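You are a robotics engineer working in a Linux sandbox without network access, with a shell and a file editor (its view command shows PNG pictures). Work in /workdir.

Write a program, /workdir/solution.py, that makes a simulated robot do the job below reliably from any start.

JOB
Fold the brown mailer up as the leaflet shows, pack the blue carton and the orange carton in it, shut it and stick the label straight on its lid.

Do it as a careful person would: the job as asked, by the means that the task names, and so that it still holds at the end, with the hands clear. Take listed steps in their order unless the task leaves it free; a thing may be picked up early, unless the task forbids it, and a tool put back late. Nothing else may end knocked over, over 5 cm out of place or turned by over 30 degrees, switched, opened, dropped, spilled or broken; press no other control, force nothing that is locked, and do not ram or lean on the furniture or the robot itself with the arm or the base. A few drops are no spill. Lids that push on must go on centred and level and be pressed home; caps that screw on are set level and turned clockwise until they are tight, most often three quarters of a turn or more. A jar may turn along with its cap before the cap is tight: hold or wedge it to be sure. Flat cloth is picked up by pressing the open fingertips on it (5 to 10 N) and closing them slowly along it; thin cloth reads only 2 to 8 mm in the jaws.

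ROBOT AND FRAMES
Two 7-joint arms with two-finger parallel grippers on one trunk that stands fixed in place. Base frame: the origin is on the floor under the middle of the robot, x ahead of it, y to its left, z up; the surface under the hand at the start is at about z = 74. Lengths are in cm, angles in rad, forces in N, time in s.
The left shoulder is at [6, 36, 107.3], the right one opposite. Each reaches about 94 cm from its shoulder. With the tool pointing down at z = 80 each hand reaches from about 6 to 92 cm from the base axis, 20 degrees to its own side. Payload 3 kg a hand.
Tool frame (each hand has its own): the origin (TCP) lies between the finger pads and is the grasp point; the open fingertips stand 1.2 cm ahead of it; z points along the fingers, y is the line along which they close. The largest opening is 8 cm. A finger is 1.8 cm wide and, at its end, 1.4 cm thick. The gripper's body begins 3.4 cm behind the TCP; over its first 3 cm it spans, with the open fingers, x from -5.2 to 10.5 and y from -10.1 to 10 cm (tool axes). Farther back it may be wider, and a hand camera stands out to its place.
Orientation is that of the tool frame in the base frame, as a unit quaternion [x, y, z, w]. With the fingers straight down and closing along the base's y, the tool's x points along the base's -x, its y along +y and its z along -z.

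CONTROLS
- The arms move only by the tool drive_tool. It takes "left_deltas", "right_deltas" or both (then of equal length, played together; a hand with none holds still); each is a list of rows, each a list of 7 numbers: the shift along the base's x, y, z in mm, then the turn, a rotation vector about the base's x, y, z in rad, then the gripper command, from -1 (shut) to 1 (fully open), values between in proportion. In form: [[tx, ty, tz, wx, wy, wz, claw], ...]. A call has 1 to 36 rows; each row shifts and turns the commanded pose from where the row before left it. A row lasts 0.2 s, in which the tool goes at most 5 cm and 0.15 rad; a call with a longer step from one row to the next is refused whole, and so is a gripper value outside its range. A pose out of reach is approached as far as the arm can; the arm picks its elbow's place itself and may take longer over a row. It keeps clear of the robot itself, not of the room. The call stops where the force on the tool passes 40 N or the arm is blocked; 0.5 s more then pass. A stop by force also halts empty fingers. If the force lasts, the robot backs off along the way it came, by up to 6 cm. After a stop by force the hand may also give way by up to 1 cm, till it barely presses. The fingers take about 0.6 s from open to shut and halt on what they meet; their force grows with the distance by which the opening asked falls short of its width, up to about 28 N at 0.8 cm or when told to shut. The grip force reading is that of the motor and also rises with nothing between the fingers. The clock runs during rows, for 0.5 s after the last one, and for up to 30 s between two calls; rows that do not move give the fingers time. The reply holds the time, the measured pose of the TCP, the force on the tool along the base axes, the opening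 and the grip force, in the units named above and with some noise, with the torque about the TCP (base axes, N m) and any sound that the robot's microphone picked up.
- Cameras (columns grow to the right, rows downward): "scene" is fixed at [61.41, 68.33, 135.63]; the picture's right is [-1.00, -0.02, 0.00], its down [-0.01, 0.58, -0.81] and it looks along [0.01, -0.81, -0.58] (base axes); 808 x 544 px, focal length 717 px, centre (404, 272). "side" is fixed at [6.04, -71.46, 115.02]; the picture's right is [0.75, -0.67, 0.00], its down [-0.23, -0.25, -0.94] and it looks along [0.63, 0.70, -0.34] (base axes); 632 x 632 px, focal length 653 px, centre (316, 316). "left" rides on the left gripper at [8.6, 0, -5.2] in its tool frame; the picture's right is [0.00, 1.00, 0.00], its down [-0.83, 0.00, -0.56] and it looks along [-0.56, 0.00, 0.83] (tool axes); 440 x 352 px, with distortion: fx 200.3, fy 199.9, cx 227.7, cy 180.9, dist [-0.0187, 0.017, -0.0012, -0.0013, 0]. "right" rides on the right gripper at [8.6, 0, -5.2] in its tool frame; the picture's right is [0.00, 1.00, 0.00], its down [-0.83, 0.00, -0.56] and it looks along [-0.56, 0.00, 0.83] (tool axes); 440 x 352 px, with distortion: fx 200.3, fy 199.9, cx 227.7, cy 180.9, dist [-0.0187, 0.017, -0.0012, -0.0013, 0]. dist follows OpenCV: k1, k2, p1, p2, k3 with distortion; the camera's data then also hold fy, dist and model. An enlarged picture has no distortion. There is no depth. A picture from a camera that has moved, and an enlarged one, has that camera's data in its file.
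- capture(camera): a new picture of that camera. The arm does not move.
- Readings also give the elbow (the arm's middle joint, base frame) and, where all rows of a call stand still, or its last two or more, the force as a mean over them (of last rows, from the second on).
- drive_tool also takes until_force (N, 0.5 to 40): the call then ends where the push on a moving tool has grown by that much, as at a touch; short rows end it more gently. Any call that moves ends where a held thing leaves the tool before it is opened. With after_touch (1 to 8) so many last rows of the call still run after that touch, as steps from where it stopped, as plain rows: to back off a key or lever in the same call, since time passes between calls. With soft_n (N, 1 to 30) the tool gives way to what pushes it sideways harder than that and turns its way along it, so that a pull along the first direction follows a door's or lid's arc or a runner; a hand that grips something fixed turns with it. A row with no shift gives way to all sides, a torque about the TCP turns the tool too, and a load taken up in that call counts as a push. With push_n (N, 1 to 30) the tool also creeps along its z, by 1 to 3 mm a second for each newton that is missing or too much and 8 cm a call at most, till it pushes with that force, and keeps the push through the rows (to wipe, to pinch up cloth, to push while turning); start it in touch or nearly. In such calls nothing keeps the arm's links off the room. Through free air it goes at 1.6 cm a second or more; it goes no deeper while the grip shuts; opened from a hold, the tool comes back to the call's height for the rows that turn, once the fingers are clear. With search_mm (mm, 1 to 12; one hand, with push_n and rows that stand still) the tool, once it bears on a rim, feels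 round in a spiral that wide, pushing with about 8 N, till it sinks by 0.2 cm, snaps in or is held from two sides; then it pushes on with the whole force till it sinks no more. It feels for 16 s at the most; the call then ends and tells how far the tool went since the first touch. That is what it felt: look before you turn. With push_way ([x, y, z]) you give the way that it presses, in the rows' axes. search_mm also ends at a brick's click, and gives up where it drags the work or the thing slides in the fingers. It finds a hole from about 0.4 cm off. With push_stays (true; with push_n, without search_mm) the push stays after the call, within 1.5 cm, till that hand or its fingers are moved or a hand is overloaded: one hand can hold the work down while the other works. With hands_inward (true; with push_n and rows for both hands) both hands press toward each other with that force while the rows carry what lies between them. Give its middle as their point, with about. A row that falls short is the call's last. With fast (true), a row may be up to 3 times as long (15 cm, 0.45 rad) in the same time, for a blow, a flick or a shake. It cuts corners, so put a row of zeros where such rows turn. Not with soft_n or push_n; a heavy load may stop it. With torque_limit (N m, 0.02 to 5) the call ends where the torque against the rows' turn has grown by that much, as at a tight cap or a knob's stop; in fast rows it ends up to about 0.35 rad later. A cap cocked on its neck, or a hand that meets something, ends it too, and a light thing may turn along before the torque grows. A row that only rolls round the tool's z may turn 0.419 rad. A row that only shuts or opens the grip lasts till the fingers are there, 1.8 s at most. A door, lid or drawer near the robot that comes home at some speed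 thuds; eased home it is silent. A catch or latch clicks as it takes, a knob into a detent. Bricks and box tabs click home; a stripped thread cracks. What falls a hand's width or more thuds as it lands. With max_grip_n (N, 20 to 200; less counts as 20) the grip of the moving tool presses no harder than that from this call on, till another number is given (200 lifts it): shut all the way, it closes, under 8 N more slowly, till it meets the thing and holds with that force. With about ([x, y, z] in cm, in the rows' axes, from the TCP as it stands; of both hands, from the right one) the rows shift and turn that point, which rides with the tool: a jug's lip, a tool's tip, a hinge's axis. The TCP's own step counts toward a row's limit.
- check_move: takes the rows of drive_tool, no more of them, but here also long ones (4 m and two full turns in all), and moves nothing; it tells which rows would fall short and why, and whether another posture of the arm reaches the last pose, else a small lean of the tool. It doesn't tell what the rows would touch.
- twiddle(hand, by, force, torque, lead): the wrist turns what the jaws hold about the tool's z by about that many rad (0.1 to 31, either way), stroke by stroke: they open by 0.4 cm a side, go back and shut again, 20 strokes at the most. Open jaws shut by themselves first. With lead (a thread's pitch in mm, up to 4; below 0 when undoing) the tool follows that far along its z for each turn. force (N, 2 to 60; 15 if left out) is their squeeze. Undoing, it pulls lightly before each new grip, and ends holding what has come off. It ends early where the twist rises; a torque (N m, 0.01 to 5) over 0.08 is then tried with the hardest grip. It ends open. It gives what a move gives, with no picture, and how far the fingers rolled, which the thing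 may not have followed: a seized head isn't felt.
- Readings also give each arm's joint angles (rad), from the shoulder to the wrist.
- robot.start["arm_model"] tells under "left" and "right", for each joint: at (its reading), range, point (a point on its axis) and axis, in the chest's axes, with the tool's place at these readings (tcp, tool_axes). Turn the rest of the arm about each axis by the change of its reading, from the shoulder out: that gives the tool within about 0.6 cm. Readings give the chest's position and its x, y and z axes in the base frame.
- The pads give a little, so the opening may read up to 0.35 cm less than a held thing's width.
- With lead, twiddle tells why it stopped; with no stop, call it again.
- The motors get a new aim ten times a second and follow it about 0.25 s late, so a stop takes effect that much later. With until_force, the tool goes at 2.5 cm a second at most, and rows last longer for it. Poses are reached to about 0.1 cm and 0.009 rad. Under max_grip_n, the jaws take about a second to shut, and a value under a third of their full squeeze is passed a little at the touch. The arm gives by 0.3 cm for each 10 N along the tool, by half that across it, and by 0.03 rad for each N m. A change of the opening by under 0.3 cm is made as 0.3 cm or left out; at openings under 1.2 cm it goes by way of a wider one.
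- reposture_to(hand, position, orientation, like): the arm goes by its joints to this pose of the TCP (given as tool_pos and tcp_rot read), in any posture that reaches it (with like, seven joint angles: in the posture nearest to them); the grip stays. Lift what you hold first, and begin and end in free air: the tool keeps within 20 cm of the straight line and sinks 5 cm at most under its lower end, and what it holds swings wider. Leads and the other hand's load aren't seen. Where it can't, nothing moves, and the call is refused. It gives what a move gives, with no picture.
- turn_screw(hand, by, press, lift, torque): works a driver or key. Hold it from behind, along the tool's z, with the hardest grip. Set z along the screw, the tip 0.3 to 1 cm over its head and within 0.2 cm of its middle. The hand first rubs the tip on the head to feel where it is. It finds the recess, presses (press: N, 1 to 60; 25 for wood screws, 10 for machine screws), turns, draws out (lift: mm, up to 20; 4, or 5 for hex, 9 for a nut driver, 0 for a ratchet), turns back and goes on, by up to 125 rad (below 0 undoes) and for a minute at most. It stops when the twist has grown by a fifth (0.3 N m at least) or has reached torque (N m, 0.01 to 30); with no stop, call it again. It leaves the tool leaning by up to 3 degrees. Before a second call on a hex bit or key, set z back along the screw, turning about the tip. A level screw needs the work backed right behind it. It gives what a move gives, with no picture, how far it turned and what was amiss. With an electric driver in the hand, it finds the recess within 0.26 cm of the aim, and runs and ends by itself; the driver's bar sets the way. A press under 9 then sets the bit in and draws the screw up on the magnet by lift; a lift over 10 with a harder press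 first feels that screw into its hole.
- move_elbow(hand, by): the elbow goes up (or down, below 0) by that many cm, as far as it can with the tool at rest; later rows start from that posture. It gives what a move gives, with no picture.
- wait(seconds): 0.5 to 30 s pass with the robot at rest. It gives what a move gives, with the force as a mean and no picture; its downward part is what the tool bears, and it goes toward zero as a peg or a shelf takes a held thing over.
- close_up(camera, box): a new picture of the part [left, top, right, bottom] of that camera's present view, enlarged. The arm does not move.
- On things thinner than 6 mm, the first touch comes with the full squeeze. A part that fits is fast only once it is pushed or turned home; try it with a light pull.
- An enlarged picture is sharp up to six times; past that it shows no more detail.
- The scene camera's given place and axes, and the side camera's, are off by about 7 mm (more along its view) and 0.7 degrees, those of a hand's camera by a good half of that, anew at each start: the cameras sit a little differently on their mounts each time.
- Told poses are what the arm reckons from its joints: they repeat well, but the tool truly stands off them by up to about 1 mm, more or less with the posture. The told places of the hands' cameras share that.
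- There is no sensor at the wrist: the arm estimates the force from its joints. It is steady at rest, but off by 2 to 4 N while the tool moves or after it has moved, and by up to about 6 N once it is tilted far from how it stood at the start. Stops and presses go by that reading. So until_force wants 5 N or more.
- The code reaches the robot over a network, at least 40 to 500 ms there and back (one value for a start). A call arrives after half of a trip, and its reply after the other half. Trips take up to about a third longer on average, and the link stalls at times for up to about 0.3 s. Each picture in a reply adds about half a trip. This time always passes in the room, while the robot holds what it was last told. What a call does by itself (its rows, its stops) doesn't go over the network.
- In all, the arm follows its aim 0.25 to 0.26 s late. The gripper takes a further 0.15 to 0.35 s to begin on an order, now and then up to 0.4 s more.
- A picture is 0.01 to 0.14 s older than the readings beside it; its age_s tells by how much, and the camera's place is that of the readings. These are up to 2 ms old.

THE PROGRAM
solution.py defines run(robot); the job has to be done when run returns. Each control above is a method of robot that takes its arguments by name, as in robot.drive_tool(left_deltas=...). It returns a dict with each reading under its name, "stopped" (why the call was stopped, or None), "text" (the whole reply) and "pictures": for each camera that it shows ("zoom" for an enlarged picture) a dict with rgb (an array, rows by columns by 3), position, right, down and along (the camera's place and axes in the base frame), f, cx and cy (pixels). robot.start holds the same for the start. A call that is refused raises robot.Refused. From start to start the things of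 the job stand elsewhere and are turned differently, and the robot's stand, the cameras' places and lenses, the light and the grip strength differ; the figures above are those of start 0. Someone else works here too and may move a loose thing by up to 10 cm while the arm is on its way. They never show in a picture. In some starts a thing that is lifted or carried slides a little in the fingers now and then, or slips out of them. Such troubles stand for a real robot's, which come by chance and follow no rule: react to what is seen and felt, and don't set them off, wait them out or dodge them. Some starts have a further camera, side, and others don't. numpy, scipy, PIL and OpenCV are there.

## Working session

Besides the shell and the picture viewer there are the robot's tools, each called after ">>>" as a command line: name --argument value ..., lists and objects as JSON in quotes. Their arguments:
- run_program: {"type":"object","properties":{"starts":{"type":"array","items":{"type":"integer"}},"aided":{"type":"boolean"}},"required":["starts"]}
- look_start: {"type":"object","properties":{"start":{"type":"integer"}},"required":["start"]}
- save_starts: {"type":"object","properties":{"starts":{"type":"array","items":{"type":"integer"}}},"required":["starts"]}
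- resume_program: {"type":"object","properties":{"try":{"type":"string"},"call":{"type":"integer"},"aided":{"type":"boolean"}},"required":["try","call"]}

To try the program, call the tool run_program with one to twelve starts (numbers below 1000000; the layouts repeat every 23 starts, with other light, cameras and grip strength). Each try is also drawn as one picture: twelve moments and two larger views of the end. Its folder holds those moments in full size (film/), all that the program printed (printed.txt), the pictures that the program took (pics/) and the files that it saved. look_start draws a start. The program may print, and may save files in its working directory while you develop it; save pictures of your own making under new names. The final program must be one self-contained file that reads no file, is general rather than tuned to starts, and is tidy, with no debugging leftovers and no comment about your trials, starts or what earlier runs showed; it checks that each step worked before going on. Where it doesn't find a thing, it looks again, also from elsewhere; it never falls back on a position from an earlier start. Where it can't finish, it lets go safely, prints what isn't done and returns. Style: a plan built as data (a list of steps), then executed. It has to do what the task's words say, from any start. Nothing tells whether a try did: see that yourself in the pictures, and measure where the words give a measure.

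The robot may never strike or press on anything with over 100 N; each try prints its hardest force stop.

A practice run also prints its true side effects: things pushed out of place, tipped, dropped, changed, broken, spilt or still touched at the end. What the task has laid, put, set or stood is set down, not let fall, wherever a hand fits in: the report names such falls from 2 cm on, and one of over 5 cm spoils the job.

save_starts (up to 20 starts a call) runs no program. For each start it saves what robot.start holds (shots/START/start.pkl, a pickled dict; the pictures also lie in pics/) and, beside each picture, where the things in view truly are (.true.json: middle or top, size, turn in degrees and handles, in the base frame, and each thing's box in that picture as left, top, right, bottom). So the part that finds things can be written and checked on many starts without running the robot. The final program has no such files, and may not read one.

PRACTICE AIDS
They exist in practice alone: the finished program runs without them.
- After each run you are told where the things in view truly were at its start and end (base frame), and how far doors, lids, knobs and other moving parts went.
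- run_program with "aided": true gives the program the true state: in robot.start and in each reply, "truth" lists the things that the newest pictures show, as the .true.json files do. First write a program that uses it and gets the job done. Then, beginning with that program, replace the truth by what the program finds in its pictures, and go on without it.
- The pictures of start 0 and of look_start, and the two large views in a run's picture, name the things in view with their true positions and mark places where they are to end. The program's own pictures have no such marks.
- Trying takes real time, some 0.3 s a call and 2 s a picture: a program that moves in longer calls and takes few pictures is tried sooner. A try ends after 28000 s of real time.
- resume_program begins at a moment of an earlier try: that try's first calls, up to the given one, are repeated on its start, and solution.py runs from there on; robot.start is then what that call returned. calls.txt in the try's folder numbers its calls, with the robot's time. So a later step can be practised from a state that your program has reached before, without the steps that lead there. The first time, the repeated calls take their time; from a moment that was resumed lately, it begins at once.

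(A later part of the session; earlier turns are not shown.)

```bash
cd /workdir; cat ch.py; cat ex.py
```

```text
# ---- choreography in the mailer frame, written for the right hand (side=+1); pose=(tcp,rot,opening)
X,Y,Z=np.eye(3)
def att(yaw=0,out=0,back=0): return Rz(90)*pack(yaw,back,-out)
def put(P,R,W,tool=(0,0,0)): return A(*P)-R.apply(A(*tool)),R,W
FLIP=np.diag([-1.,1,1])
def mir(q,side=-1):
    if side>0: return q
    return FLIP@q[0],Ro.from_matrix(FLIP@q[1].as_matrix()@np.diag([1.,-1,1])),q[2]
def shift(q,*d): return q[0]+A(*d),q[1],q[2]
def tipverts(W,fingers): return np.array([(x*k,s*(W/2+y),z) for s in fingers for k in(1,-1) for y in(0,1.35) for x,z in((.9,-.6),(.9,1.2))])
def touch(P,n,R,W,fingers=(1,-1),soft=.25):
    """fingertip(s) touch the plane through P with normal n (toward the hand) at about P"""
    V=R.apply(tipverts(W,fingers)); d=V@n; w=np.exp(-(d-d.min())/soft); c=w@V/w.sum()
    return A(*P)-c+n*(c@n-d.min()),R,W
def cs(a): return math.cos(rad(a)),math.sin(rad(a))
ip=np.interp
def hold(x,y,R,W=8,press=.55,fingers=(1,-1)): return touch((x,y,.3-press),Z,R,W,fingers)
def front(a):
    c,s=cs(a); e=A(0,-c,s); n=A(0,-s,-c); lean=ip(a,[0,40,110],[25,25,35]); R=att(0,0,-lean)
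    if a<90-lean: return put(A(3,-5.42,.15)+5.28*e+.15*n,R,0,(-.9,0,1.2-ip(a,[0,60],[2.2,1.5])))
    return touch(A(3,-5.42,.15)+ip(a,[65,110],[4.05,3.9])*e+.15*n,n,R,0)
def lean_on(P,n,R,W,V,soft=.25):
    V=R.apply(V); d=V@n; w=np.exp(-(d-d.min())/soft); c=w@V/w.sum()
    return A(*P)-c+n*(c@n-d.min()),R,W
def pinch(x,a,W,lift=0):
    """grip on the front wall standing at a degrees"""
    c,s=cs(a); return A(x,-5.42-4*c,.15+4*s+lift),att(90,0,a-90),W
ROD=att(-90,68,0); RODV=np.array([(x,y,z) for x in(.9,-.9) for y in(1.35,-1.35) for z in(1.2,-.4)])
def rod(a):
    c,s=cs(a); n=A(0,s,-c); p,R,W=lean_on(A(0,5.42,.15)+11.9*A(0,c,s)+.15*n,n,ROD,0,RODV); p[0]=11.6-ip(a,[60,100],[0,.6]); return p,R,W
def turned(q,Q,about): return A(*about)+Q.apply(q[0]-A(*about)),Q*q[1],q[2]
TIP=np.array([(x,y,z) for x in(.9,-.9) for y in(1.35,-1.35) for z in(1.2,-.2)])
def earwall(f,rest): return ip(f,[0,25,75,105,150],[rest,90,88,rest+2,rest])
OUTER=1 if att(0).apply(Y)[0]>0 else -1
def tipof(k,W): return np.array([(x,k*(W/2+y),z) for x in(.9,-.9) for y in(0,1.35) for z in(1.2,-.4)])
def ear(f,t,rest):
    """a finger sweeps the ear (t=-1 front, +1 back) to f degrees"""
    cw,sw=cs(earwall(f,rest)); e=A(0,t*cw,sw); inw=A(0,-t*sw,cw); c,s=cs(f); d=c*X+s*inw; n=s*X-c*inw
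    if t<0: R=att(0,17,-3); z=ip(f,[30,105,150],[1.7,2.6,2.2]); W=0; V=TIP
    else: R=att(ip(f,[0,25,55,85,145],[62,50,33,23,13]),ip(f,[0,25,55,100],[29,24,15,10]),-ip(f,[0,25,100,145],[13,19,16,18])); z=2.2; W=8; V=tipof(OUTER,W)
    p,R,W=lean_on(A(8.55,t*5.42,.15)+(z+.7)*e+3.6*d+.15*n,n,R,W,V,.6); p[2]=z-R.apply(V)[:,2].min()-.15
    return p,R,W

INNER=-OUTER
def dirx(a): c,s=cs(a); return A(c,0,s)
def padof(k,W): return np.array([(x,k*(W/2+y),z) for x in(.9,-.9) for y in(0,.7) for z in(1.2,-.6)])
def flap(tau):
    """point of the second top crease when the inner wall points at tau degrees"""
    al=min(tau,90); return A(8.87,0,.15)+5.2*dirx(al)+.76*dirx((al+tau)/2)
def lift(tau,y=-.6):
    R=att(0,ip(tau,[0,65,110,180],[42,22,18,20]),0); n=dirx(tau-90); W=ip(tau,[30,90],[4.5,2.2])
    return lean_on(flap(tau)+ip(tau,[0,90,130,180],[3.7,3.8,3.6,3.1])*dirx(tau)+.15*n+y*Y,n,R,W,padof(OUTER,W),.3)
def roll(tau,y=-.4):
    R=att(0,ip(tau,[80,120,190,250],[22,14,12,0]),0); n=dirx(tau-90); W=3.; C=flap(tau)+ip(tau,[220,260],[3.7,3.05])*dirx(tau)+.15*n+y*Y
    for i in range(5):
        p,R,W=lean_on(C,n,R,W,tipof(INNER,W),.4)
        gap=(p+R.apply(padof(OUTER,W)))[:,0].min()-ip(tau,[185,220],[9.8,9.1]); W=max(W-gap,4.6 if tau<190 else 1.1)
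    return lean_on(C,n,R,W,tipof(INNER,W),.4)
def grip(x,out,W,a=88): c,s=cs(a); return A(x,-5.42-4*c,.15+4*s),Rx(90-a)*att(90,out,0),W
# ---- wings, tuck, lid
LH=A(0,5.42,5.43)
def lidpt(l,x,r,d=0): c,s=cs(l); return LH+A(x,0,0)+r*A(0,-s,c)+d*A(0,-c,-s)
FRONT=1 if ROD.apply(Y)[1]<0 else -1
def wing(w,W=7.):
    l=ip(w,[-5,10,70,100,130],[-5,5,2,-6,-10]); c,s=cs(w); fwd=lidpt(l,0,0,1)-LH; n=s*X-c*fwd
    return lean_on(lidpt(l,7.75+3.2*c,6.6,3.2*s)+.15*n,n,ROD,W,tipof(FRONT,W),.5)
def squeeze(W,l=-6): q=wing(140); P=lidpt(l,0,6.6,W/2-.15); return A(6.1,P[1],q[0][2]),ROD,W
def tuck(t,W=7.):
    l=ip(t,[-5,10],[-5,6]); c,s=cs(t+l); n=A(0,c,s); p,R,W=lean_on(lidpt(l,0,10.45)+3.1*A(0,-s,c)+.15*n,n,ROD,W,tipof(FRONT,W),.5); p[0]=6.2; return p,R,W
def straddle(l,t,lean,s=2.8,x=0):
    """back finger on the lid, front finger on the tuck"""
    R=att(90,0,lean); f=1 if R.apply(Y)[1]<0 else -1; c,sn=cs(t+l); n=A(0,c,sn); C=lidpt(l,x,10.45)+s*A(0,-sn,c)+.15*n; m=LH-lidpt(l,0,0,1); W=4.
    for i in range(30):
        p,R,W=lean_on(C,n,R,W,tipof(f,W),.3); gap=((p+R.apply(tipof(-f,W))-LH)@m).min()-.15; W=float(np.clip(W-gap,1,8))
    return lean_on(C,n,R,W,tipof(f,W),.3)
def strip(out=55,W=6.5): R=att(-90,out,0); return lean_on(A(8.75,-.6,5.5),Z,R,W,np.vstack([tipof(1,W),tipof(-1,W)]),.1)
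def steer(l,t,r=5.,s=2.7,lean=None):
    """front fingertip on the tuck at s, back fingertip on the lid at r (or hovering, given lean)"""
    c,sn=cs(t+l); C=lidpt(l,0,10.45)+s*A(0,-sn,c)+.15*A(0,c,sn); D=lidpt(l,0,r,-.15)-C; W=np.linalg.norm(D)
    if lean is None: lean=math.degrees(math.atan2(-D[2],D[1]))
    c,sn=cs(lean); return C+W/2*A(0,c,-sn)+1.2*A(0,sn,c),att(90,0,lean),W
def guide(l,t,s=2.7,x=2):
    """closed fingertips on the tuck's outer face"""
    c,sn=cs(t+l); return put(lidpt(l,x,10.45)+s*A(0,-sn,c)+.15*A(0,c,sn),att(0),0,(-.9,0,1.2))
def backstop(): R=att(180,6,20); return lean_on(A(1,5.55,2.6),Y,R,8,np.vstack([tipof(1,8),tipof(-1,8)]),.05)
class Ex(Bot):
    """experiment helper: poses in the mailer frame"""
    def fix(s): s.B=truebox(s); return s.B
    def W(s,q): return (None if q[0] is None else s.B.P(q[0]),None if q[1] is None else s.B.R*q[1],q[2])
    def m(s,L=None,R=None,**kw):
        cv=lambda x: None if x is None else [s.W(q) for q in (x if isinstance(x,list) else [x])]
        return s.go(left=cv(L),right=cv(R),**kw)
    def here(s,h):
        p,R=s.cmd[h]; return s.B.R.inv().apply(p-s.B.c),s.B.R.inv()*R,s.g[h]
    def loc(s,h): return s.B.R.inv().apply(s.pose(h)[0]-s.B.c)
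    def Fm(s,h): return s.B.R.inv().apply(s.F(h)).round(1)
    def a(s,n):
        for k,t in s.truth.items():
            if 'now' in t and ''.join(w[0] for w in k.split())==n: return t['now']
    def rep(s,tag,names=None):
        m=s.truth['brown mailer']; d=s.B.R.inv().apply(A(*m['centre'])-s.B.c)
        ab=lambda n:''.join(w[0] for w in n.split())
        an=' '.join(f"{ab(n)}={t['now']:.0f}{'' if t['t']==s.last['t'] else '?'}" for n,t in sorted(s.truth.items()) if 'now' in t and (abs(t['now'])>1.5 if names is None else ab(n) in names.split()))
        print(f"#{s.n} {tag} | {an} | L{s.Fm('left')} R{s.Fm('right')} d={d[0]:.2f},{d[1]:.2f},{(m['yaw']-s.B.yaw+180)%360-180:.1f} tilt={m.get('tilt')}{'' if m['t']==s.last['t'] else '?'}")
    def see(s,c='side',P=(0,0,4),half=16): return s.zoom_at(c,s.B.P(*P),half)
    def press(s,h,n=15,way=(0,0,-1),rows=6):
        r=s.note(s.r.drive_tool(**{h+'_deltas':[[0,0,0,0,0,0,s.g[h]/4-1]]*rows},push_n=n,push_way=list(way),push_stays=True)); s.n+=1; s.sync(h); return r
    def off(s,h,*d):
        s.m(**{h[0].upper():shift(s.here(h),*(d or (0,0,2.5)))},v=10,hold=1); s.sync(h)
    def land(s,h,H,n=16,frm=.6):
        k=h[0].upper(); s.m(**{k:shift(H,0,0,frm)},v=8); r=s.m(**{k:shift(H,0,0,-.6)},v=1,until_force=6,quiet=True); z=s.loc(h)[2]-H[0][2]
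        r=s.press(h,n,rows=5); print(f'   land dz={z:.2f}',s.Fm(h),r['stopped']); return r
    def up(s,h,z): p,R,W=s.here(h); return A(p[0],p[1],z),R,W
    def post(s,h,q):
        p,R,W=s.W(q); k=1 if h=='right' else -1; az=math.atan2(p[1]+36*k,p[0]-6); yaw=unpack(h,R)[0]
        like=[k*az,.2,0,1.95,0,1.0,k*(az-rad(yaw))]; t=s.last['t']
        r=s.note(s.r.reposture_to(hand=h,position=list(map(float,p)),orientation=list(map(float,R.as_quat())),like=like)); s.n+=1; s.sync(h); s.yaw[h]=yaw
        print(f"   post {r['t']-t:.1f}s",A(*like),A(*r[h+'_joint angles']),r[h+'_elbow'],r['stopped'])
```

```bash
cd /workdir; cat s1.py; cat s2.py; cat e22.py; cat e24.py; cat mk.sh
```

```text
def s_front(b):
    b.fix(); H=mir(hold(1.5,1.5,att(180,0,26),press=0)); q=front(-12)
    b.m(L=[(shift(H,-6,0,14)[0],None,8),shift(H,-6,0,14),shift(H,0,0,3)],R=[shift(q,0,-6,14),shift(q,0,-6,14),shift(q,0,-4,0)],v=25,w=.74)
    b.land('left',H,20)
    b.m(R=[q]+[front(x) for x in np.linspace(0,140,15)],v=8); b.rep('front')
    b.press('right',16,rows=36); b.rep('pressed')
    b.off('right',0,-1,3); b.m(R=shift(front(80),0,-3,6),v=12); b.off('left'); b.rep('free')
def s_back(b):
    b.fix(); g=mir(pinch(3,85,3)); r0=rod(26)
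    b.m(L=[b.up('left',11),shift(g,0,0,7),shift(g,0,0,7),g],R=[(A(18,-12,14),None,0),(A(24,17,14),att(0),0),shift(r0,7,0,4),shift(r0,6,0,0)],v=20)
    b.m(L=(None,None,0),hold=1); g=g[:2]+(0,)
    b.m(L=[turned(g,Ry(-a),(-20,0,0)) for a in(6,12,17)],v=8,hold=2); b.rep('roll'); b.see(P=(3,8,4),half=22)
    b.m(R=r0,v=8)
    b.m(L=turned(g,Rx(13),(0,-5.42,-.2)),v=5,hold=1); b.m(L=(None,None,3),hold=2); b.rep('let go')
    H=hold(0,-.8,att(0,0,-8),press=0)
    b.m(L=[shift(b.up('left',10),0,-1.5,0),shift(H,0,0,9),shift(H,0,0,2.5)],v=15); b.rep('above'); b.see(P=(3,8,4),half=22)
    b.land('left',H,frm=2); b.rep('held')
    b.m(R=[rod(a) for a in np.linspace(26,92,9)],v=10,hold=10); b.rep('up'); b.see(P=(3,8,8),half=22)
    b.m(R=[rod(a) for a in np.linspace(92,42,6)],v=10); b.rep('rest')
    H=mir(hold(16.5,0,att(90,20,0),press=0))
    b.off('left'); b.m(L=[b.up('left',10),shift(H,0,0,8),shift(H,0,0,2)],v=15); b.land('left',H); b.rep('held')
    b.m(R=[rod(a) for a in np.linspace(42,141,12)],v=10); b.wait(8); b.rep('over'); b.see(P=(3,0,8),half=22)
    b.m(R=[rod(a) for a in np.linspace(141,68,8)],v=12); b.m(R=shift(b.here('right'),8,0,3),hold=2); b.rep('rest')
def s_bear(b,side=1,look=lambda:0):
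    h='right' if side>0 else 'left'; k=h[0].upper(); b.fix()
    M=lambda way,**kw: b.m(**{k:[mir(q,side) for q in way]},**kw)
    q=ear(0,1,78)
    M([(A(24,10,17),att(0,10,0),8),shift(q,5,0,9),shift(q,5,0,0)],v=22); M([shift(q,2.5,0,0),shift(q,0,.7,0)],v=8)
    M([ear(f,1,78) for f in np.linspace(0,150,12)],v=6); b.wait(5); look(); b.rep('over')
    q=ear(78,1,78); M([ear(f,1,78) for f in np.linspace(150,78,5)]+[shift(q,0,-.5,2),shift(q,1,-1.5,7)],v=12); b.rep('rest')
def s_fear(b,side=1,look=lambda:0,go=True):
    h='right' if side>0 else 'left'; k=h[0].upper(); b.fix()
    M=lambda way,**kw: b.m(**{k:[mir(q,side) for q in way]},**kw)
    q=ear(-25,-1,84)
    M([shift(q,0,-1,8),shift(q,0,-1,0),q] if go else [q],v=20)
    for f0,f1 in((-25,70),(70,85),(85,100),(100,145)): M([ear(f,-1,84) for f in np.linspace(f0,f1,2+(f1-f0)//12)],v=7); b.rep(f1)
    b.wait(5); look(); b.rep('over')
    q=ear(70,-1,84); M([ear(f,-1,84) for f in np.linspace(145,70,5)]+[shift(q,0,0,8)],v=12); b.rep('rest')
def s_upright(b,side=1):
    k='R' if side>0 else 'L'; q=(A(4.5,14.5,18.7),att(0),0); M=lambda way,**kw: b.m(**{k:[mir(q,side) for q in way]},**kw)
    M([shift(q,12,0,5),shift(q,0,0,5),q],v=22); M([shift(q,0,-9.5,0)],v=8); M([shift(q,0,-2,0),shift(q,12,0,3)],v=10); b.rep('upright')
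def s_side(b,side=1,look=lambda:0,upright=True):
    h,o=('right','left')[::side]; k,j=h[0].upper(),o[0].upper(); b.fix()
    M=lambda way=None,hw=None,**kw: b.m(**{k:way and [mir(q,side) for q in way],j:hw and [mir(q,-side) for q in hw]},**kw)
    piv=20 if upright else 9; rho=14
    T=lambda q,a: turned(q,Ry(-a),(-piv,0,0)); TH=lambda q,a: turned(q,Ry(a),(piv,0,0))
    g=grip(6,24,3); q=T(lift(0),rho)
    M(None,[shift(g,2,0,9),shift(g,0,0,5),g],v=20)
    M(hw=[(g[0],g[1],0)],hold=1); g=g[:2]+(0,); b.rep('pinched')
    if upright: s_upright(b,side)
    else: s_lidback(b,side); look()
    M([shift(q,4,0,6),shift(q,4,0,-.5)],v=20)
    M(hw=[TH(g,a) for a in np.linspace(0,rho,4)[1:]],v=8,hold=2); b.rep('rolled')
    M([shift(q,0,0,-.5),q],v=8)
    S=np.linspace(0,1,8)[1:]; M([T(lift(55*s),rho*(1-s)) for s in S],[TH(g,rho*(1-s)) for s in S],v=6); b.rep('flat')
    M([lift(t) for t in np.linspace(55,190,13)],v=7); b.wait(2); look(); b.rep('190')
    q=lift(100); M([lift(t) for t in np.linspace(190,100,6)]+[shift(q,2,0,3.5)],v=12); look(); b.rep('rest')
    q=roll(80); M([shift(q,4,0,4),shift(q,4,0,-1.2),shift(q,-2,0,-.5)]+[roll(t) for t in np.linspace(115,150,4)],v=12); b.rep('150')
    for t0,t1 in((150,200),(200,240),(240,262)):
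        M([roll(t) for t in np.linspace(t0,t1,7)],v=5); b.rep(t1); print('    ',b.last[h+'_grip_width'],b.last[h+'_grasp_force'])
    q=roll(270); M([(A(8.5,q[0][1],3.1),q[1],.7)],v=3,hold=2); b.rep('shut'); print(b.last[h+'_grasp_force'])
    r=b.press(h,28,rows=12); b.rep('pressed'); print(b.loc(h))
    b.off(h,0,0,.7); M([(b.here(h)[0]*A(side,1,1),q[1],7)],hold=3); M([(A(8.5,q[0][1],10),q[1],7)]); look(); b.rep('done')
def s_lidback(b,side=1,amax=38):
    k='R' if side>0 else 'L'; M=lambda way,**kw: b.m(**{k:[mir(q,side) for q in way]},**kw)
    def P(a): c,s=cs(a); return touch(A(9.3,5.42,5.43)+7.8*A(0,s,c)+.15*A(0,-c,s),A(0,-c,s),att(90,26,0),0)
    M([shift(P(-20),10,0,4),shift(P(-20),8,0,2),P(-20)],v=20); M([P(a) for a in np.linspace(-20,amax,6)],v=8); b.wait(2); b.rep('lid back')
    M([P(a) for a in np.linspace(amax,-15,4)]+[shift(P(-15),10,0,2)],v=14); b.rep('lid rest')
def s_carry(b,h,c,yaw):
    q=b.here(h); k=h[0].upper(); b.m(**{k:shift(q,0,0,.3)},v=5); b.B=Box(c,yaw); b.m(**{k:[shift(q,0,0,.3),q]},v=10,w=.4); b.rep('carried')
def s_pack(b,name,x,push=None):
    t=b.truth[name]; c=A(*t['centre']); yaw=(t['yaw']+90+70)%180-70; R=Rz(yaw)*DOWN; up=A(0,0,1)
    g=A(c[0],c[1],76.0)
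    b.go(right=[(g+20*up,R,7),(g+4*up,R,7)],v=25); b.go(right=(g,R,7),v=10); b.go(right=(g,R,3.9),hold=2); print(name,b.last['right_grip_width'],b.last['right_grasp_force'])
    q=(A(x,-.1,2.32),att(0),3.9); b.go(right=(g+22*up,R),v=20)
    b.m(R=[shift(q,0,-3,22),shift(q,0,-.4,7)],v=22); b.m(R=q,v=8); b.m(R=(None,None,5.3),hold=2); b.m(R=shift(b.here('right'),0,0,2),v=10)
    if push is not None:
        b.m(R=[(A(x+4.3,-.1,4.3),att(0),0),(A(x+4.3,-.1,2.5),att(0),0),(A(push+3.65,-.1,2.5),att(0),0),(A(push+4.1,-.1,2.5),att(0),0)],v=8)
    b.m(R=[b.up('right',8),shift(b.up('right',22),0,-3,0)],v=20); b.cap('right'); print(name,b.B.R.inv().apply(A(*b.truth[name]['centre'])-b.B.c),b.truth[name]['yaw']-b.B.yaw); b.rep('packed')
def s_wing(b,side,look=lambda:0,with_tuck=False):
    h,o=('right','left')[::side]; k,j=h[0].upper(),o[0].upper(); b.fix()
    M=lambda way=None,hw=None,**kw: b.m(**{k:way and [mir(q,side) for q in way],j:hw and [mir(q,-side) for q in hw]},**kw)
    g=shift(grip(3,0,7),0,0,-.45); q=wing(-25)
    M([(A(26,6,22),att(0,20),7),shift(q,8,0,6),shift(q,4,0,0)],[(A(12,-10,20),att(90,0),7),shift(g,0,-2.5,6),shift(g,0,-2.5,0)],v=22)
    M(hw=[(g[0],g[1],1.5),(g[0],g[1],0)],v=5,hold=1); b.rep('pinched')
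    M([q]+[wing(w) for w in np.linspace(0,135,10)],v=8); b.rep('135')
    M([squeeze(3.6),squeeze(1.9)],v=5,hold=8); look(); b.rep('squeezed')
    M([wing(130),wing(100),wing(70),shift(wing(70),3,0,0)],v=10); b.rep('wing')
    if with_tuck:
        q=tuck(-25); M([shift(q,8,0,0),q]+[tuck(t) for t in np.linspace(0,92,8)],v=10,hold=20); look(); b.rep('tuck')
        M([tuck(70),tuck(40),shift(tuck(40),8,0,3)],v=12); b.rep('tuck rest')
    M(hw=[(g[0],g[1],1.5),shift(g,0,-2.9,0),shift(g,0,-2.9,4),shift(g,0,-9,6),(A(20,-12,18),att(45,10),7)],v=12); look(); b.rep('free')
def s_close(b,side=-1,look=lambda:0):
    h='right' if side>0 else 'left'; k=h[0].upper(); b.fix(); M=lambda way,**kw: b.m(**{k:[mir(q,side) for q in way]},**kw)
    rep=lambda t:(b.rep(t,'l tf llw rlw fw bw'),np.linalg.norm(b.F(h))>22 and t!='down' and (look(),exit())); R=att(90,0,0)
    M([(A(8,-3,26),R,8),(A(0,4.3,23.5),R,8),(A(0,4.3,17.5),R,8)],v=20); rep('over')
    M([(A(0,4.3,16.6),R,8),(A(0,3.5,14.6),R,8),(A(0,2.5,12.7),R,8)],v=4,hold=8); look(); rep('pressed')
    M([(A(0,3.3,15),R,8),(A(0,4.3,22.5),R,8)],v=12); rep('rest')
    M([shift(steer(0,45,lean=20),0,.5,4.2)]+[steer(l,t,lean=20) for l,t in((0,45),(3,60),(7,72),(12,83))],v=7); rep('12')
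    for L in((18,24,30),(36,42)): M([steer(l,85,lean=20) for l in L],v=6); rep(L[-1])
    look()
    for L in(((46,87),(50,90)),((54,95),(58,102)),((62,108),(65,107))): M([steer(*x) for x in L],v=4); rep(L[-1])
    look(); M([steer(68,104),steer(72,101)],v=3); rep(72); look()
    R=att(90,0,0); M([(lidpt(l,0,5,-.15)+A(0,-4,1.2),R,8) for l in(72,72,76,80)],v=5); rep(80)
    M([b.up(h,11),(A(0,-3,11),R,0)],v=12,hold=2); rep('off')
    M([(A(0,-3,6.75),R,0)],v=5,hold=3); rep('down'); M([(A(0,-3,12),R,0),(A(12,-8,22),R,0)],v=15); rep('free'); look(); b.wait(10); rep('later')
def s_close(b,side=-1,look=lambda:0):
    h,o=('right','left')[::side]; k,j=h[0].upper(),o[0].upper(); b.fix()
    M=lambda way=None,hw=None,**kw: b.m(**{k:way and [mir(q,side) for q in way],j:hw and [mir(q,-side) for q in hw]},**kw)
    rep=lambda t:(b.rep(t,'l tf llw rlw fw bw'),np.linalg.norm(b.F(h))>22 and t!='down' and (look(),exit())); R=att(90,0,0)
    M([(A(8,-3,26),R,8),(A(0,4.3,23.5),R,8),(A(0,4.3,17.5),R,8)],v=20); rep('over')
    M([(A(0,4.3,16.6),R,8),(A(0,3.5,14.6),R,8),(A(0,2.5,12.7),R,8)],v=4,hold=8); rep('pressed')
    M([(A(0,3.3,15),R,8),(A(0,4.3,22.5),R,8)],v=12); rep('rest'); S=backstop()
    M([shift(guide(0,45),0,.5,3.8)],[shift(S,20,0,14)],v=15)
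    M([guide(l,t) for l,t in((0,45),(3,60),(7,72),(12,80))],v=7); rep('12')
    M([guide(l,80) for l in(18,24,30,36,42,48)],v=6); rep(48)
    M(hw=[shift(S,8,2,8),shift(S,0,2,1),S],v=12); rep('stop'); look()
    for L in(((52,88),(55,96),(58,103)),((62,108),(65,107))): M([guide(*x) for x in L],v=4); rep(L[-1])
    look(); M([guide(68,104),guide(72,101)],v=3); rep(72); look()
    M([shift(guide(72,101),0,-1.2,0)],v=3,hold=3); rep('eased')
    M([shift(guide(72,101),0,-1.5,6)],[shift(S,0,2,1),shift(S,8,2,10),shift(S,20,0,14)],v=12); rep('off'); R=att(0)
    M([(A(0,-3.5,12),R,0),(A(0,-3.5,6.75),R,0)],v=5,hold=3); rep('down'); M([(A(0,-3.5,12),R,0),(A(12,-8,22),R,0)],v=15); rep('free'); look(); b.wait(10); rep('later')
def run(robot):
    b=Ex(robot); b.cap('side'); b.fix(); b.g['right']=0; b.g['left']=roll(240)[2]; side=-1; h='left'
    M=lambda way,**kw: b.m(L=[mir(q,side) for q in way],**kw)
    st=lambda t:(b.rep(t,'bw fw liw low lwt'),print('    ',b.loc(h),b.last[h+'_grip_width'],b.last[h+'_grasp_force']))
    M([(A(8.05,-.4,3.1),att(0,-2,0),2.3)],v=3,hold=1); st('245')
    M([(A(8.2,-.4,3.1),att(0,3,0),1.2),(A(8.4,-.4,3.1),att(0,7,0),.5)],v=1,w=.15,hold=1); st('rolled 7')
    M([(A(8.5,-.4,3.1),att(0,12,0),.3)],v=1,w=.15,hold=1); st('rolled 12')
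    M([(A(8.5,-.4,3.1),att(0,0,0),.3)],v=1,w=.2,hold=1); st('back')
    M([(A(8.5,-.4,3.1),att(0,0,0),.7)],hold=2); st('light')
    r=b.press(h,28,rows=12); st('pressed')
    q=roll(270)
    b.off(h,0,0,.7); M([(b.here(h)[0]*A(side,1,1),q[1],7)],hold=3); M([(A(8.5,q[0][1],10),q[1],7)]); st('done')
def run(robot):
    b=Ex(robot); b.cap('side'); b.fix(); b.m(R=(A(28,4,24),att(0,20),7)); b.post('right',(A(26,-8,22),att(0,0),7))
    s_close(b,-1,lambda:b.see('side',(0,0,8),14))
#!/bin/bash
cd /workdir; cat lib.py ch.py ex.py "$@" > solution.py; python3 -m py_compile solution.py
```

```bash
cd /workdir; cat geom.py; cat arms.py; cat kin.py
```

```text
"""offline clearance model, mailer frame"""
import numpy as np, cv2
from scipy.spatial import ConvexHull
from scipy.spatial.transform import Rotation as Ro
from PIL import Image
class Cv:
    def __init__(s,name,V):
        s.name=name; s.V=np.array(V,float); H=ConvexHull(s.V); s.eq=np.unique(H.equations.round(5),axis=0); s.tri=H.simplices
        E=set()
        for i,t in enumerate(H.simplices):
            for k in range(3):
                if np.abs(H.equations[i]-H.equations[H.neighbors[i][k]]).max()>1e-4: E.add(tuple(sorted((t[(k+1)%3],t[(k+2)%3]))))
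        s.E=sorted(E); s.S=np.vstack([np.linspace(s.V[a],s.V[b],2+int(np.linalg.norm(s.V[a]-s.V[b])/.25)) for a,b in s.E])
    def moved(s,R,t,name=None):
        o=object.__new__(Cv); o.name=name or s.name; o.V=s.V@R.T+t; o.S=s.S@R.T+t; n=s.eq[:,:3]@R.T; o.eq=np.c_[n,s.eq[:,3]-n@t]; o.E=s.E; o.tri=s.tri; return o
def dist(a,b):
    g=np.maximum(a.V.min(0)-b.V.max(0),b.V.min(0)-a.V.max(0)).max()
    if g>3: return g
    return max(g,min((a.S@b.eq[:,:3].T+b.eq[:,3]).max(1).min(),(b.S@a.eq[:,:3].T+a.eq[:,3]).max(1).min()))
def bx(name,x,y,h): return Cv(name,[(a,b,-c) for a in x for b in y for c in h])
FING=[Cv('tip',[(x*s,y,z) for s in(1,-1) for y in(0,1.35) for x,z in((.9,-.6),(.9,1.2))]),
      Cv('shin',[(x*s,y,-h) for s in(1,-1) for x,y,h in((.9,.7,.6),(.9,1.45,.6),(1,1.65,2.35),(1,2.5,2.35))]),bx('root',(-1.05,1.05),(1.05,2.5),(2.35,3.5))]
c34,s34=.83,.56
REST=[Cv('body',[(x*s,y*t,-h) for s in(1,-1) for t in(1,-1) for x,y,h in((1.3,9.8,3.4),(2,10.2,4),(2.9,10.3,9),(2.9,9.8,11))]),
      Cv('cam',[(9.5+a*c34+b*s34,y,-6.6+a*s34-b*c34) for a in(-1.35,1.35) for b in(-1.35,1.35) for y in(-1.4,1.4)]),
      Cv('arm',[(x,y,-h+d) for x,h in((2.5,11),(9,7)) for y in(-.5,.5) for d in(-.5,.5)]),
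      bx('blk',(-5.3,-2.9),(-1.5,1.5),(4.6,8.4)),
      Cv('wrist',[(4.6*np.cos(a),4.6*np.sin(a),-h) for a in np.arange(12)*np.pi/6 for h in(11,29)])]
def hand(tag,p,R,W):
    R=R.as_matrix(); out=[c.moved(R,p,tag+c.name) for c in REST]
    k=1 if tag=='L' else -1; out.append(bx('pilot',(-3.5,3.5),(3*k,9.6*k),(10.3,14.5)).moved(R,p,tag+'pilot'))
    for s,n in((1,'+'),(-1,'-')):
        Q=R@np.diag([s,s,1.]); out+=[c.moved(Q,p+Q@[0,W/2,0],tag+c.name+n) for c in FING]
    return out
def slab(name,pts): return Cv(name,[(x,y,z) for x,y in pts for z in(0,.3)])
def rect(x0,x1,y0,y1): return [(x0,y0),(x1,y0),(x1,y1),(x0,y1)]
P={} # name: parent, hinge point, axis, solid
def add(n,par,h,ax,pts): P[n]=(par,np.array([*h,.15]),np.array([*ax,0.]),slab(n,pts))
add('base',None,(0,0),(1,0),rect(-8.8,8.8,-5.4,5.4)); add('fw','base',(0,-5.42),(-1,0),rect(-8.55,8.55,-10.7,-5.45)); add('bw','base',(0,5.42),(1,0),rect(-8.55,8.55,5.45,10.7))
add('l','bw',(0,10.7),(1,0),rect(-7.75,7.75,10.75,21.15)); add('tf','l',(0,21.15),(1,0),[(s*x,y) for s in(1,-1) for x,y in((7.25,21.2),(7.25,23.6),(6.6,25.2),(4.95,25.9))])
for s,n in((1,'r'),(-1,'l')):
    for t,m in((-1,'f'),(1,'b')): add(n+m+'e',m+'w',(s*8.55,0),(0,-s),[(s*x,t*y) for x,y in((8.6,5.7),(13.15,5.7),(13.55,6.1),(13.55,8.9),(11,10.4),(8.6,10.5))])
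    add(n+'ow','base',(s*8.87,0),(0,-s),rect(s*8.9,s*14.05,-5.55,5.55)); add(n+'wt',n+'ow',(s*14.07,0),(0,-s),rect(s*14.1,s*14.8,-5.2,5.2))
    add(n+'iw',n+'wt',(s*14.83,0),(0,-s),[(s*x,t*y) for t in(1,-1) for x,y in((14.85,5.2),(20,4.85),(20.3,3.8))])
    add(n+'lw','l',(s*7.75,0),(0,-s),[(s*x,y) for x,y in((7.8,20.6),(12,19.1),(12,15.6),(11.3,14.2),(10.3,12.8),(9,11.6),(7.8,11))])
def frames(ang):
    T={}
    for n,(par,h,ax,c) in P.items():
        r=Ro.from_rotvec(ax*np.radians(ang.get(n,0))).as_matrix(); R,t=T.get(par,(np.eye(3),np.zeros(3))); T[n]=(R@r,t+R@(h-r@h))
    return T
def box(ang): return [P[n][3].moved(*T) for n,T in frames(ang).items()]
def clear(ang,L=None,R=None,edge=-99,lim=.7,skip=()):
    B=box(ang); Hs=[hand(t,*q) for t,q in(('L',L),('R',R)) if q is not None]; out=[]
    T=bx('table',(-45,45),(edge if edge>-50 else -45,50),(0,3))
    for H in Hs:
        for a in H: out+=[(dist(a,b),a.name,b.name) for b in B+[T]]
    if len(Hs)==2: out+=[(dist(a,b),a.name,b.name) for a in Hs[0] for b in Hs[1]]
    return ' '.join(f'{a}/{b}={d:.2f}' for d,a,b in sorted(out) if d<lim and not any(k in a+'/'+b for k in skip))
def draw(ang,L=None,R=None,views=((0,0),(90,0),(0,90),(35,30)),S=9,c=(0,2,9),size=400):
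    C=[(b,(200,150,90)) for b in box(ang)]
    for t,q,col in(('L',L,(120,150,255)),('R',R,(255,130,130))):
        if q is not None: C+=[(b,col) for b in hand(t,*q)]
    ims=[]
    for az,el in views:
        M=(Ro.from_euler('x',el,degrees=True)*Ro.from_euler('z',-az,degrees=True)).as_matrix(); im=np.full((size,size,3),255,np.uint8)
        f=lambda V:np.c_[size/2+((V-c)@M.T)[:,0]*S,size/2-((V-c)@M.T)[:,2]*S].astype(np.int32)
        for b,col in C:
            o=im.copy(); U=f(b.V); cv2.fillConvexPoly(o,cv2.convexHull(U),col); im=cv2.addWeighted(im,.75,o,.25,0)
            for i,j in b.E: cv2.line(im,tuple(map(int,U[i])),tuple(map(int,U[j])),tuple(int(x*.6) for x in col),1)
        ims.append(im)
    return np.hstack(ims)
def save(ims): Image.fromarray(np.vstack(ims)).save('/workdir/v/a.png')
import numpy as np
from kin import Kin
KN={h:Kin(h) for h in('left','right')}
def caps(h,q):
    """capsules: name, a, b, radius"""
    tp,R,P,X=KN[h].fk(np.array(q,float)); S,E,W,J=P[1],P[3],P[5],P[6]; z=R[:,2]; k=1 if h=='right' else -1; f=X[4]*np.sign(X[4]@(W-E))
    return [('upper',S,E,6.5),('fore',W-38.4*f,W,5.5),('bulge',W+7.5*k*X[5],W-15*f+6.5*k*X[5],5.5),('wrist',W,J,5.),('flange',J-12*z,tp-11*z,4.6)],(S,E,W,J,X)
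def segd(a,b,c,d,n=25):
    t=np.linspace(0,1,n)[:,None]; U=a+(b-a)*t; V=c+(d-c)*t; return np.linalg.norm(U[:,None]-V[None],axis=2).min()
def armarm(ql,qr): return sorted((round(float(segd(a[1],a[2],b[1],b[2])-a[3]-b[3]),1),a[0],b[0]) for a in caps('left',ql)[0] for b in caps('right',qr)[0])[:3]
def solve(h,p,R,q0=None):
    k=1 if h=='right' else -1; az=np.arctan2(p[1]+36*k,p[0]-6)
    if q0 is None:
        up=-R.apply([0,0,1]); from scipy.spatial.transform import Rotation as Ro
        ax=np.cross(up,[0,0,1]); n=np.linalg.norm(ax); x=-(Ro.from_rotvec(ax/max(n,1e-9)*np.arctan2(n,up[2]))*R).apply([1,0,0]); yaw=(np.arctan2(x[1],x[0])-k*1.3+np.pi)%(2*np.pi)+k*1.3-np.pi
        q0=[k*az,.2,0,1.95,0,1.,k*(az-yaw)]
    return KN[h].ik(p,R,q0)
def report(B,L=None,R=None,prev=None):
    Q={}; out=''
    for h,q in(('left',L),('right',R)):
        if q is None: continue
        Q[h],e=solve(h,B.P(q[0]),B.R*q[1],prev and prev.get(h)); m=KN[h].margin(Q[h]); low=min((min(c[1][2],c[2][2])-c[3]-74,c[0]) for c in caps(h,Q[h])[0])
        out+=f"{h[0]}{Q[h].round(1)} e={e:.1f} m={m.min():.2f}@{m.argmin()+1} low={low[0]:.0f} "
    if len(Q)==2: out+=str(armarm(Q['left'],Q['right'])[0])
    return out,Q
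if __name__=='__main__':
    np.set_printoptions(precision=2,suppress=True,linewidth=200)
    ql=[0.447,0.349,0.145,2.203,-0.087,0.597,0.653]; qr=[0.101,1.485,1.126,0.813,-0.86,1.484,-2.358]
    for h,q in(('left',ql),('right',qr)):
        tp,R,P,X=KN[h].fk(np.array(q)); print(tp,'\n',np.c_[P,X])
    print(armarm(ql,qr))
    print(caps('right',[0.311,0.986,-0.096,1.295,0.122,0.845,0.611])[0][1])
import numpy as np, pickle
from scipy.spatial.transform import Rotation as Ro
_S=pickle.load(open('/workdir/shots/0/start.pkl','rb'))
MODEL=_S['arm_model']; CH=np.array([0,0.02,107.29])
def rot(a,t):
    K=np.array([[0,-a[2],a[1]],[a[2],0,-a[0]],[-a[1],a[0],0]]); return np.eye(3)+np.sin(t)*K+(1-np.cos(t))*K@K
class Kin:
    def __init__(s,h):
        m=MODEL[h]; s.at=np.array(m['at']); s.rng=np.array(m['range']); s.pt=np.array(m['point'])+CH
        s.ax=np.array(m['axis']); s.ax/=np.linalg.norm(s.ax,axis=1)[:,None]; s.tcp=np.array(m['tcp'])+CH; s.R0=np.array(m['tool_axes']).T
    def fk(s,q):
        R=np.eye(3); t=np.zeros(3); P=[];X=[]
        for i in range(7):
            P.append(R@s.pt[i]+t); X.append(R@s.ax[i]); r=rot(s.ax[i],q[i]-s.at[i])
            t=t+R@(s.pt[i]-r@s.pt[i]); R=R@r
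        return R@s.tcp+t,R@s.R0,np.array(P),np.array(X)
    def ik(s,p,R,q,n=60,center=0.0):
        R=R.as_matrix(); q=np.array(q,float); mid=s.rng.mean(1); half=(s.rng[:,1]-s.rng[:,0])/2
        for i in range(n):
            tp,tR,P,X=s.fk(q); e=np.r_[(p-tp)/30,Ro.from_matrix(R@tR.T).as_rotvec()]
            if np.linalg.norm(e)<1e-4 and center==0: break
            J=np.vstack([np.cross(X,tp-P).T/30,X.T]); Jp=J.T@np.linalg.inv(J@J.T+1e-4*np.eye(6))
            d=Jp@e; g=-((q-mid)/half)**5*center; d=d+g-Jp@(J@g)
            d*=min(1,.4/max(1e-9,np.abs(d).max())); q=np.clip(q+d,s.rng[:,0],s.rng[:,1])
        tp,tR,P,X=s.fk(q)
        return q,np.linalg.norm(p-tp)+30*Ro.from_matrix(R@tR.T).magnitude()
    def margin(s,q): return np.minimum(q-s.rng[:,0],s.rng[:,1]-q)
```

```bash
cd /workdir; ls runs | tail -8; ls runs/062_start2 runs/062_start2/pics; cat runs/062_start2/printed.txt; cat mon.py; ls v; cat shots/2/pics/*scene.true.json | head -80
```

```text
056_start2
057_start2
058_start2
059_start2
060_start2
061_start2
062_start2
063_start2
runs/062_start2:
calls.txt
film
film.png
pics
printed.txt
solution.py

runs/062_start2/pics:
261_zoom.json
261_zoom.png
262_side.json
262_side.png
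267_side.json
267_side.png
268_zoom.json
268_zoom.png
273_zoom.json
273_zoom.png
278_zoom.json
278_zoom.png
280_zoom.json
280_zoom.png
286_zoom.json
286_zoom.png
   post 1.7s [0.29 0.2  0.   1.95 0.   1.   0.29] [ 0.36 -0.11 -0.08  2.52 -0.01  0.73  0.3 ] [10.6, -34.89, 139.59] None
#4 over | bw=91 fw=90 llw=85 l=1 rlw=85 tf=28 | L[ 0.1  0.3 -0.4] R[-1.  -0.9  0.7] d=0.00,0.00,0.0 tilt=0
#7 pressed | bw=90 fw=90 llw=85 l=1 rlw=85 tf=89 | L[ 0.1 -1.4  2.6] R[-0.8 -0.8  0.2] d=0.00,0.10,0.0 tilt=2
#8 rest | bw=90 fw=90? llw=85 l=-0 rlw=85 tf=48 | L[-0.9  0.5 -0.4] R[-1.  -0.7  0.2] d=0.00,0.00,0.0 tilt=0
#9 12 | bw=91 fw=90 llw=85 l=11 rlw=85 tf=80 | L[-1.6 -1.4  2.4] R[-0.3 -1.3  1. ] d=0.00,0.10,0.0 tilt=0
#10 30 | bw=92 fw=90 llw=85 l=29 rlw=85 tf=83 | L[-0.8 -2.   2.7] R[ 0.1 -1.   0.5] d=0.00,0.10,0.0 tilt=0
#11 42 | bw=91 fw=90 llw=86 l=41 rlw=87 tf=82 | L[ 0.2 -2.6  1.7] R[ 0.1 -0.8  0.6] d=0.00,0.10,0.0 tilt=0
#13 (50, 90) | bw=91 fw=90 llw=88 l=49 rlw=88 tf=85 | L[ 0.1 -3.3  2.2] R[ 0.1 -0.8  0.7] d=0.10,0.20,0.0 tilt=0
#14 (58, 102) | bw=91 fw=90 llw=88 l=58 rlw=88 tf=89 | L[-0.7 -2.   3.3] R[-0.  -0.7  0.9] d=0.00,0.60,0.0 tilt=0
#15 (65, 107) | bw=91 fw=90 llw=88 l=66 rlw=88 tf=89 | L[ 0.1 -0.5  2.2] R[ 0.3 -1.   0.9] d=0.10,0.80,0.0 tilt=0
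#17 72 | bw=91 fw=90 llw=88 l=73 rlw=88 tf=81 | L[0.2 0.7 2.9] R[ 0.5 -0.9  0.9] d=0.00,1.00,0.0 tilt=0
#19 80 | bw=91? fw=90 llw=88 l=80 rlw=88 tf=50 | L[-0.5  2.7  2.6] R[-0.  -0.8  1.2] d=0.00,1.40,0.0 tilt=0
#21 off | bw=91 fw=90 llw=88 l=64 rlw=88 tf=50 | L[ 0.  -1.   1.6] R[-0.  -0.5  0.7] d=-0.80,1.00,3.0 tilt=0
#22 down | bw=91 fw=90 llw=89 l=87 rlw=89 tf=36 | L[-2.4 -2.5  9.5] R[-0.2 -0.5  0.9] d=-0.90,1.10,3.0 tilt=0
#23 free | bw=91 fw=90 llw=88 l=50 rlw=88 tf=40 | L[ 0.3 -1.2  0. ] R[-0.2 -0.5 -0.5] d=-0.90,1.10,3.0 tilt=0
#25 later | bw=91 fw=90 llw=88 l=50 rlw=88 tf=40 | L[ 0.5 -0.8  0.1] R[-0.  -0.7 -0.3] d=-0.90,1.10,3.0 tilt=0
import sys,glob
from PIL import Image,ImageDraw
# mon.py run [from] [to] [cols] [width] [filter]
d=sorted(glob.glob(f'runs/{int(sys.argv[1]):03d}_*'))[0]
a=[int(x) for x in sys.argv[2:6]]+[0,9999,4,420][len(sys.argv[2:6]):]
flt=sys.argv[6] if len(sys.argv)>6 else ''
fs=[f for f in sorted(glob.glob(d+'/pics/*.png'),key=lambda f:int(f.split('/')[-1].split('_')[0])) if max(1,a[0])<=int(f.split('/')[-1].split('_')[0])<=a[1] and flt in f]
W=a[3]; ims=[]
for f in fs:
    im=Image.open(f).convert('RGB'); im=im.resize((W,int(W*im.height/im.width)),Image.LANCZOS); ImageDraw.Draw(im).text((3,3),f.split('/')[-1][:-4],fill=(255,0,255)); ims.append(im)
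H=max(i.height for i in ims); C=a[2]
M=Image.new('RGB',(W*min(C,len(ims)),H*((len(ims)+C-1)//C)))
for i,im in enumerate(ims): M.paste(im,((i%C)*W,(i//C)*H))
M.save('v/a.png'); print(M.size,len(ims))
a.png
b.png
blank.png
blank_raw.png
hand.png
leaf.png
m0.png
m1.png
{"time_s": 0.0, "things": [{"name": "brown mailer", "centre": [58.9, -1.4, 74.1], "size": [17.6, 10.8, 0.3], "yaw": -84.0, "tilt": 0, "foot_top_z": [74.0, 74.3], "box": [310, 270, 440, 369]}, {"name": "blue carton", "centre": [77.7, -18.1, 75.1], "size": [4.6, 6.8, 2.2], "yaw": 65.0, "tilt": 0, "foot_top_z": [74.0, 76.2], "box": [188, 296, 238, 337]}, {"name": "brown mailer inside", "top": [59.3, -1.3, 74.3], "size": [13.2, 8.1], "yaw": -84.0}, {"name": "orange carton", "centre": [58.6, -36.2, 75.1], "size": [4.6, 6.8, 2.2], "yaw": 85.0, "tilt": 0, "foot_top_z": [74.0, 76.2], "box": [227, 186, 274, 223]}, {"name": "label", "centre": [63.8, 31.1, 81.5], "size": [5.0, 7.5, 0.0], "yaw": -115.0, "tilt": 0, "foot_top_z": [81.5, 81.6], "box": [482, 427, 556, 481]}, {"name": "brown mailer right front ear", "centre": [52.2, -13.0, 74.1], "handles": [[52.7, -14.8, 74.1]], "moves": "turns", "axis": [-0.99, -0.11, 0.0], "pivot": [51.7, -10.7, 74.1], "now": -0.0, "shut_open": [90.0, 0.0], "box": [341, 246, 379, 270]}, {"name": "brown mailer right inner wall", "centre": [60.7, -18.7, 74.1], "handles": [[60.9, -20.5, 74.1]], "moves": "turns", "axis": [-0.99, -0.11, 0.0], "pivot": [60.5, -16.1, 74.1], "now": 0.0, "shut_open": [90.0, 0.0], "box": [267, 242, 331, 289]}, {"name": "brown mailer right wall top", "centre": [60.4, -15.8, 74.1], "moves": "turns", "axis": [-0.99, -0.11, 0.0], "pivot": [60.4, -15.4, 74.1], "now": 0.0, "shut_open": [90.0, 0.0], "box": [287, 255, 333, 291]}, {"name": "brown mailer right outer wall", "centre":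 [60.1, -12.8, 74.1], "moves": "turns", "axis": [-0.99, -0.11, 0.0], "pivot": [59.8, -10.2, 74.1], "now": -0.0, "shut_open": [90.0, 0.0], "box": [287, 255, 357, 308]}, {"name": "label feeder", "centre": [67.9, 29.1, 77.7], "size": [12.0, 11.8, 7.5], "yaw": -115.0, "tilt": 0, "foot_top_z": [74.0, 81.5], "box": [420, 413, 547, 544]}, {"name": "brown mailer front wall", "centre": [50.9, -2.2, 74.1], "moves": "turns", "axis": [-0.11, 0.99, 0.0], "pivot": [53.5, -2.0, 74.1], "now": 0.0, "shut_open": [90.0, 0.0], "box": [359, 254, 459, 323]}, {"name": "brown mailer right back ear", "centre": [67.9, -11.3, 74.1], "handles": [[67.7, -13.2, 74.1]], "moves": "turns", "axis": [-0.99, -0.11, 0.0], "pivot": [67.9, -8.9, 74.1], "now": 0.0, "shut_open": [90.0, 0.0], "box": [275, 296, 310, 329]}, {"name": "brown mailer left inner wall", "centre": [57.0, 15.9, 74.1], "handles": [[56.8, 17.8, 74.1]], "moves": "turns", "axis": [0.99, 0.11, 0.0], "pivot": [57.3, 13.3, 74.1], "now": 0.0, "shut_open": [90.0, 0.0], "box": [426, 346, 496, 410]}, {"name": "brown mailer back wall", "centre": [66.9, -0.5, 74.1], "moves": "turns", "axis": [0.11, -0.99, 0.0], "pivot": [64.2, -0.8, 74.1], "now": -0.0, "shut_open": [90.0, 0.0], "box": [287, 309, 392, 392]}, {"name": "brown mailer left wall top", "centre": [57.3, 13.0, 74.1], "moves": "turns", "axis": [0.99, 0.11, 0.0], "pivot": [57.3, 12.7, 74.1], "now": 0.0, "shut_open": [90.0, 0.0], "box": [423, 344, 470, 390]}, {"name": "brown mailer left back ear", "centre": [65.6, 10.3, 74.1], "handles": [[65.0, 12.1, 74.1]], "moves": "turns", "axis": [0.99, 0.11, 0.0], "pivot": [66.0, 7.9, 74.1], "now": 0.0, "shut_open": [90.0, 0.0], "box": [369, 369, 415, 403]}]}
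```

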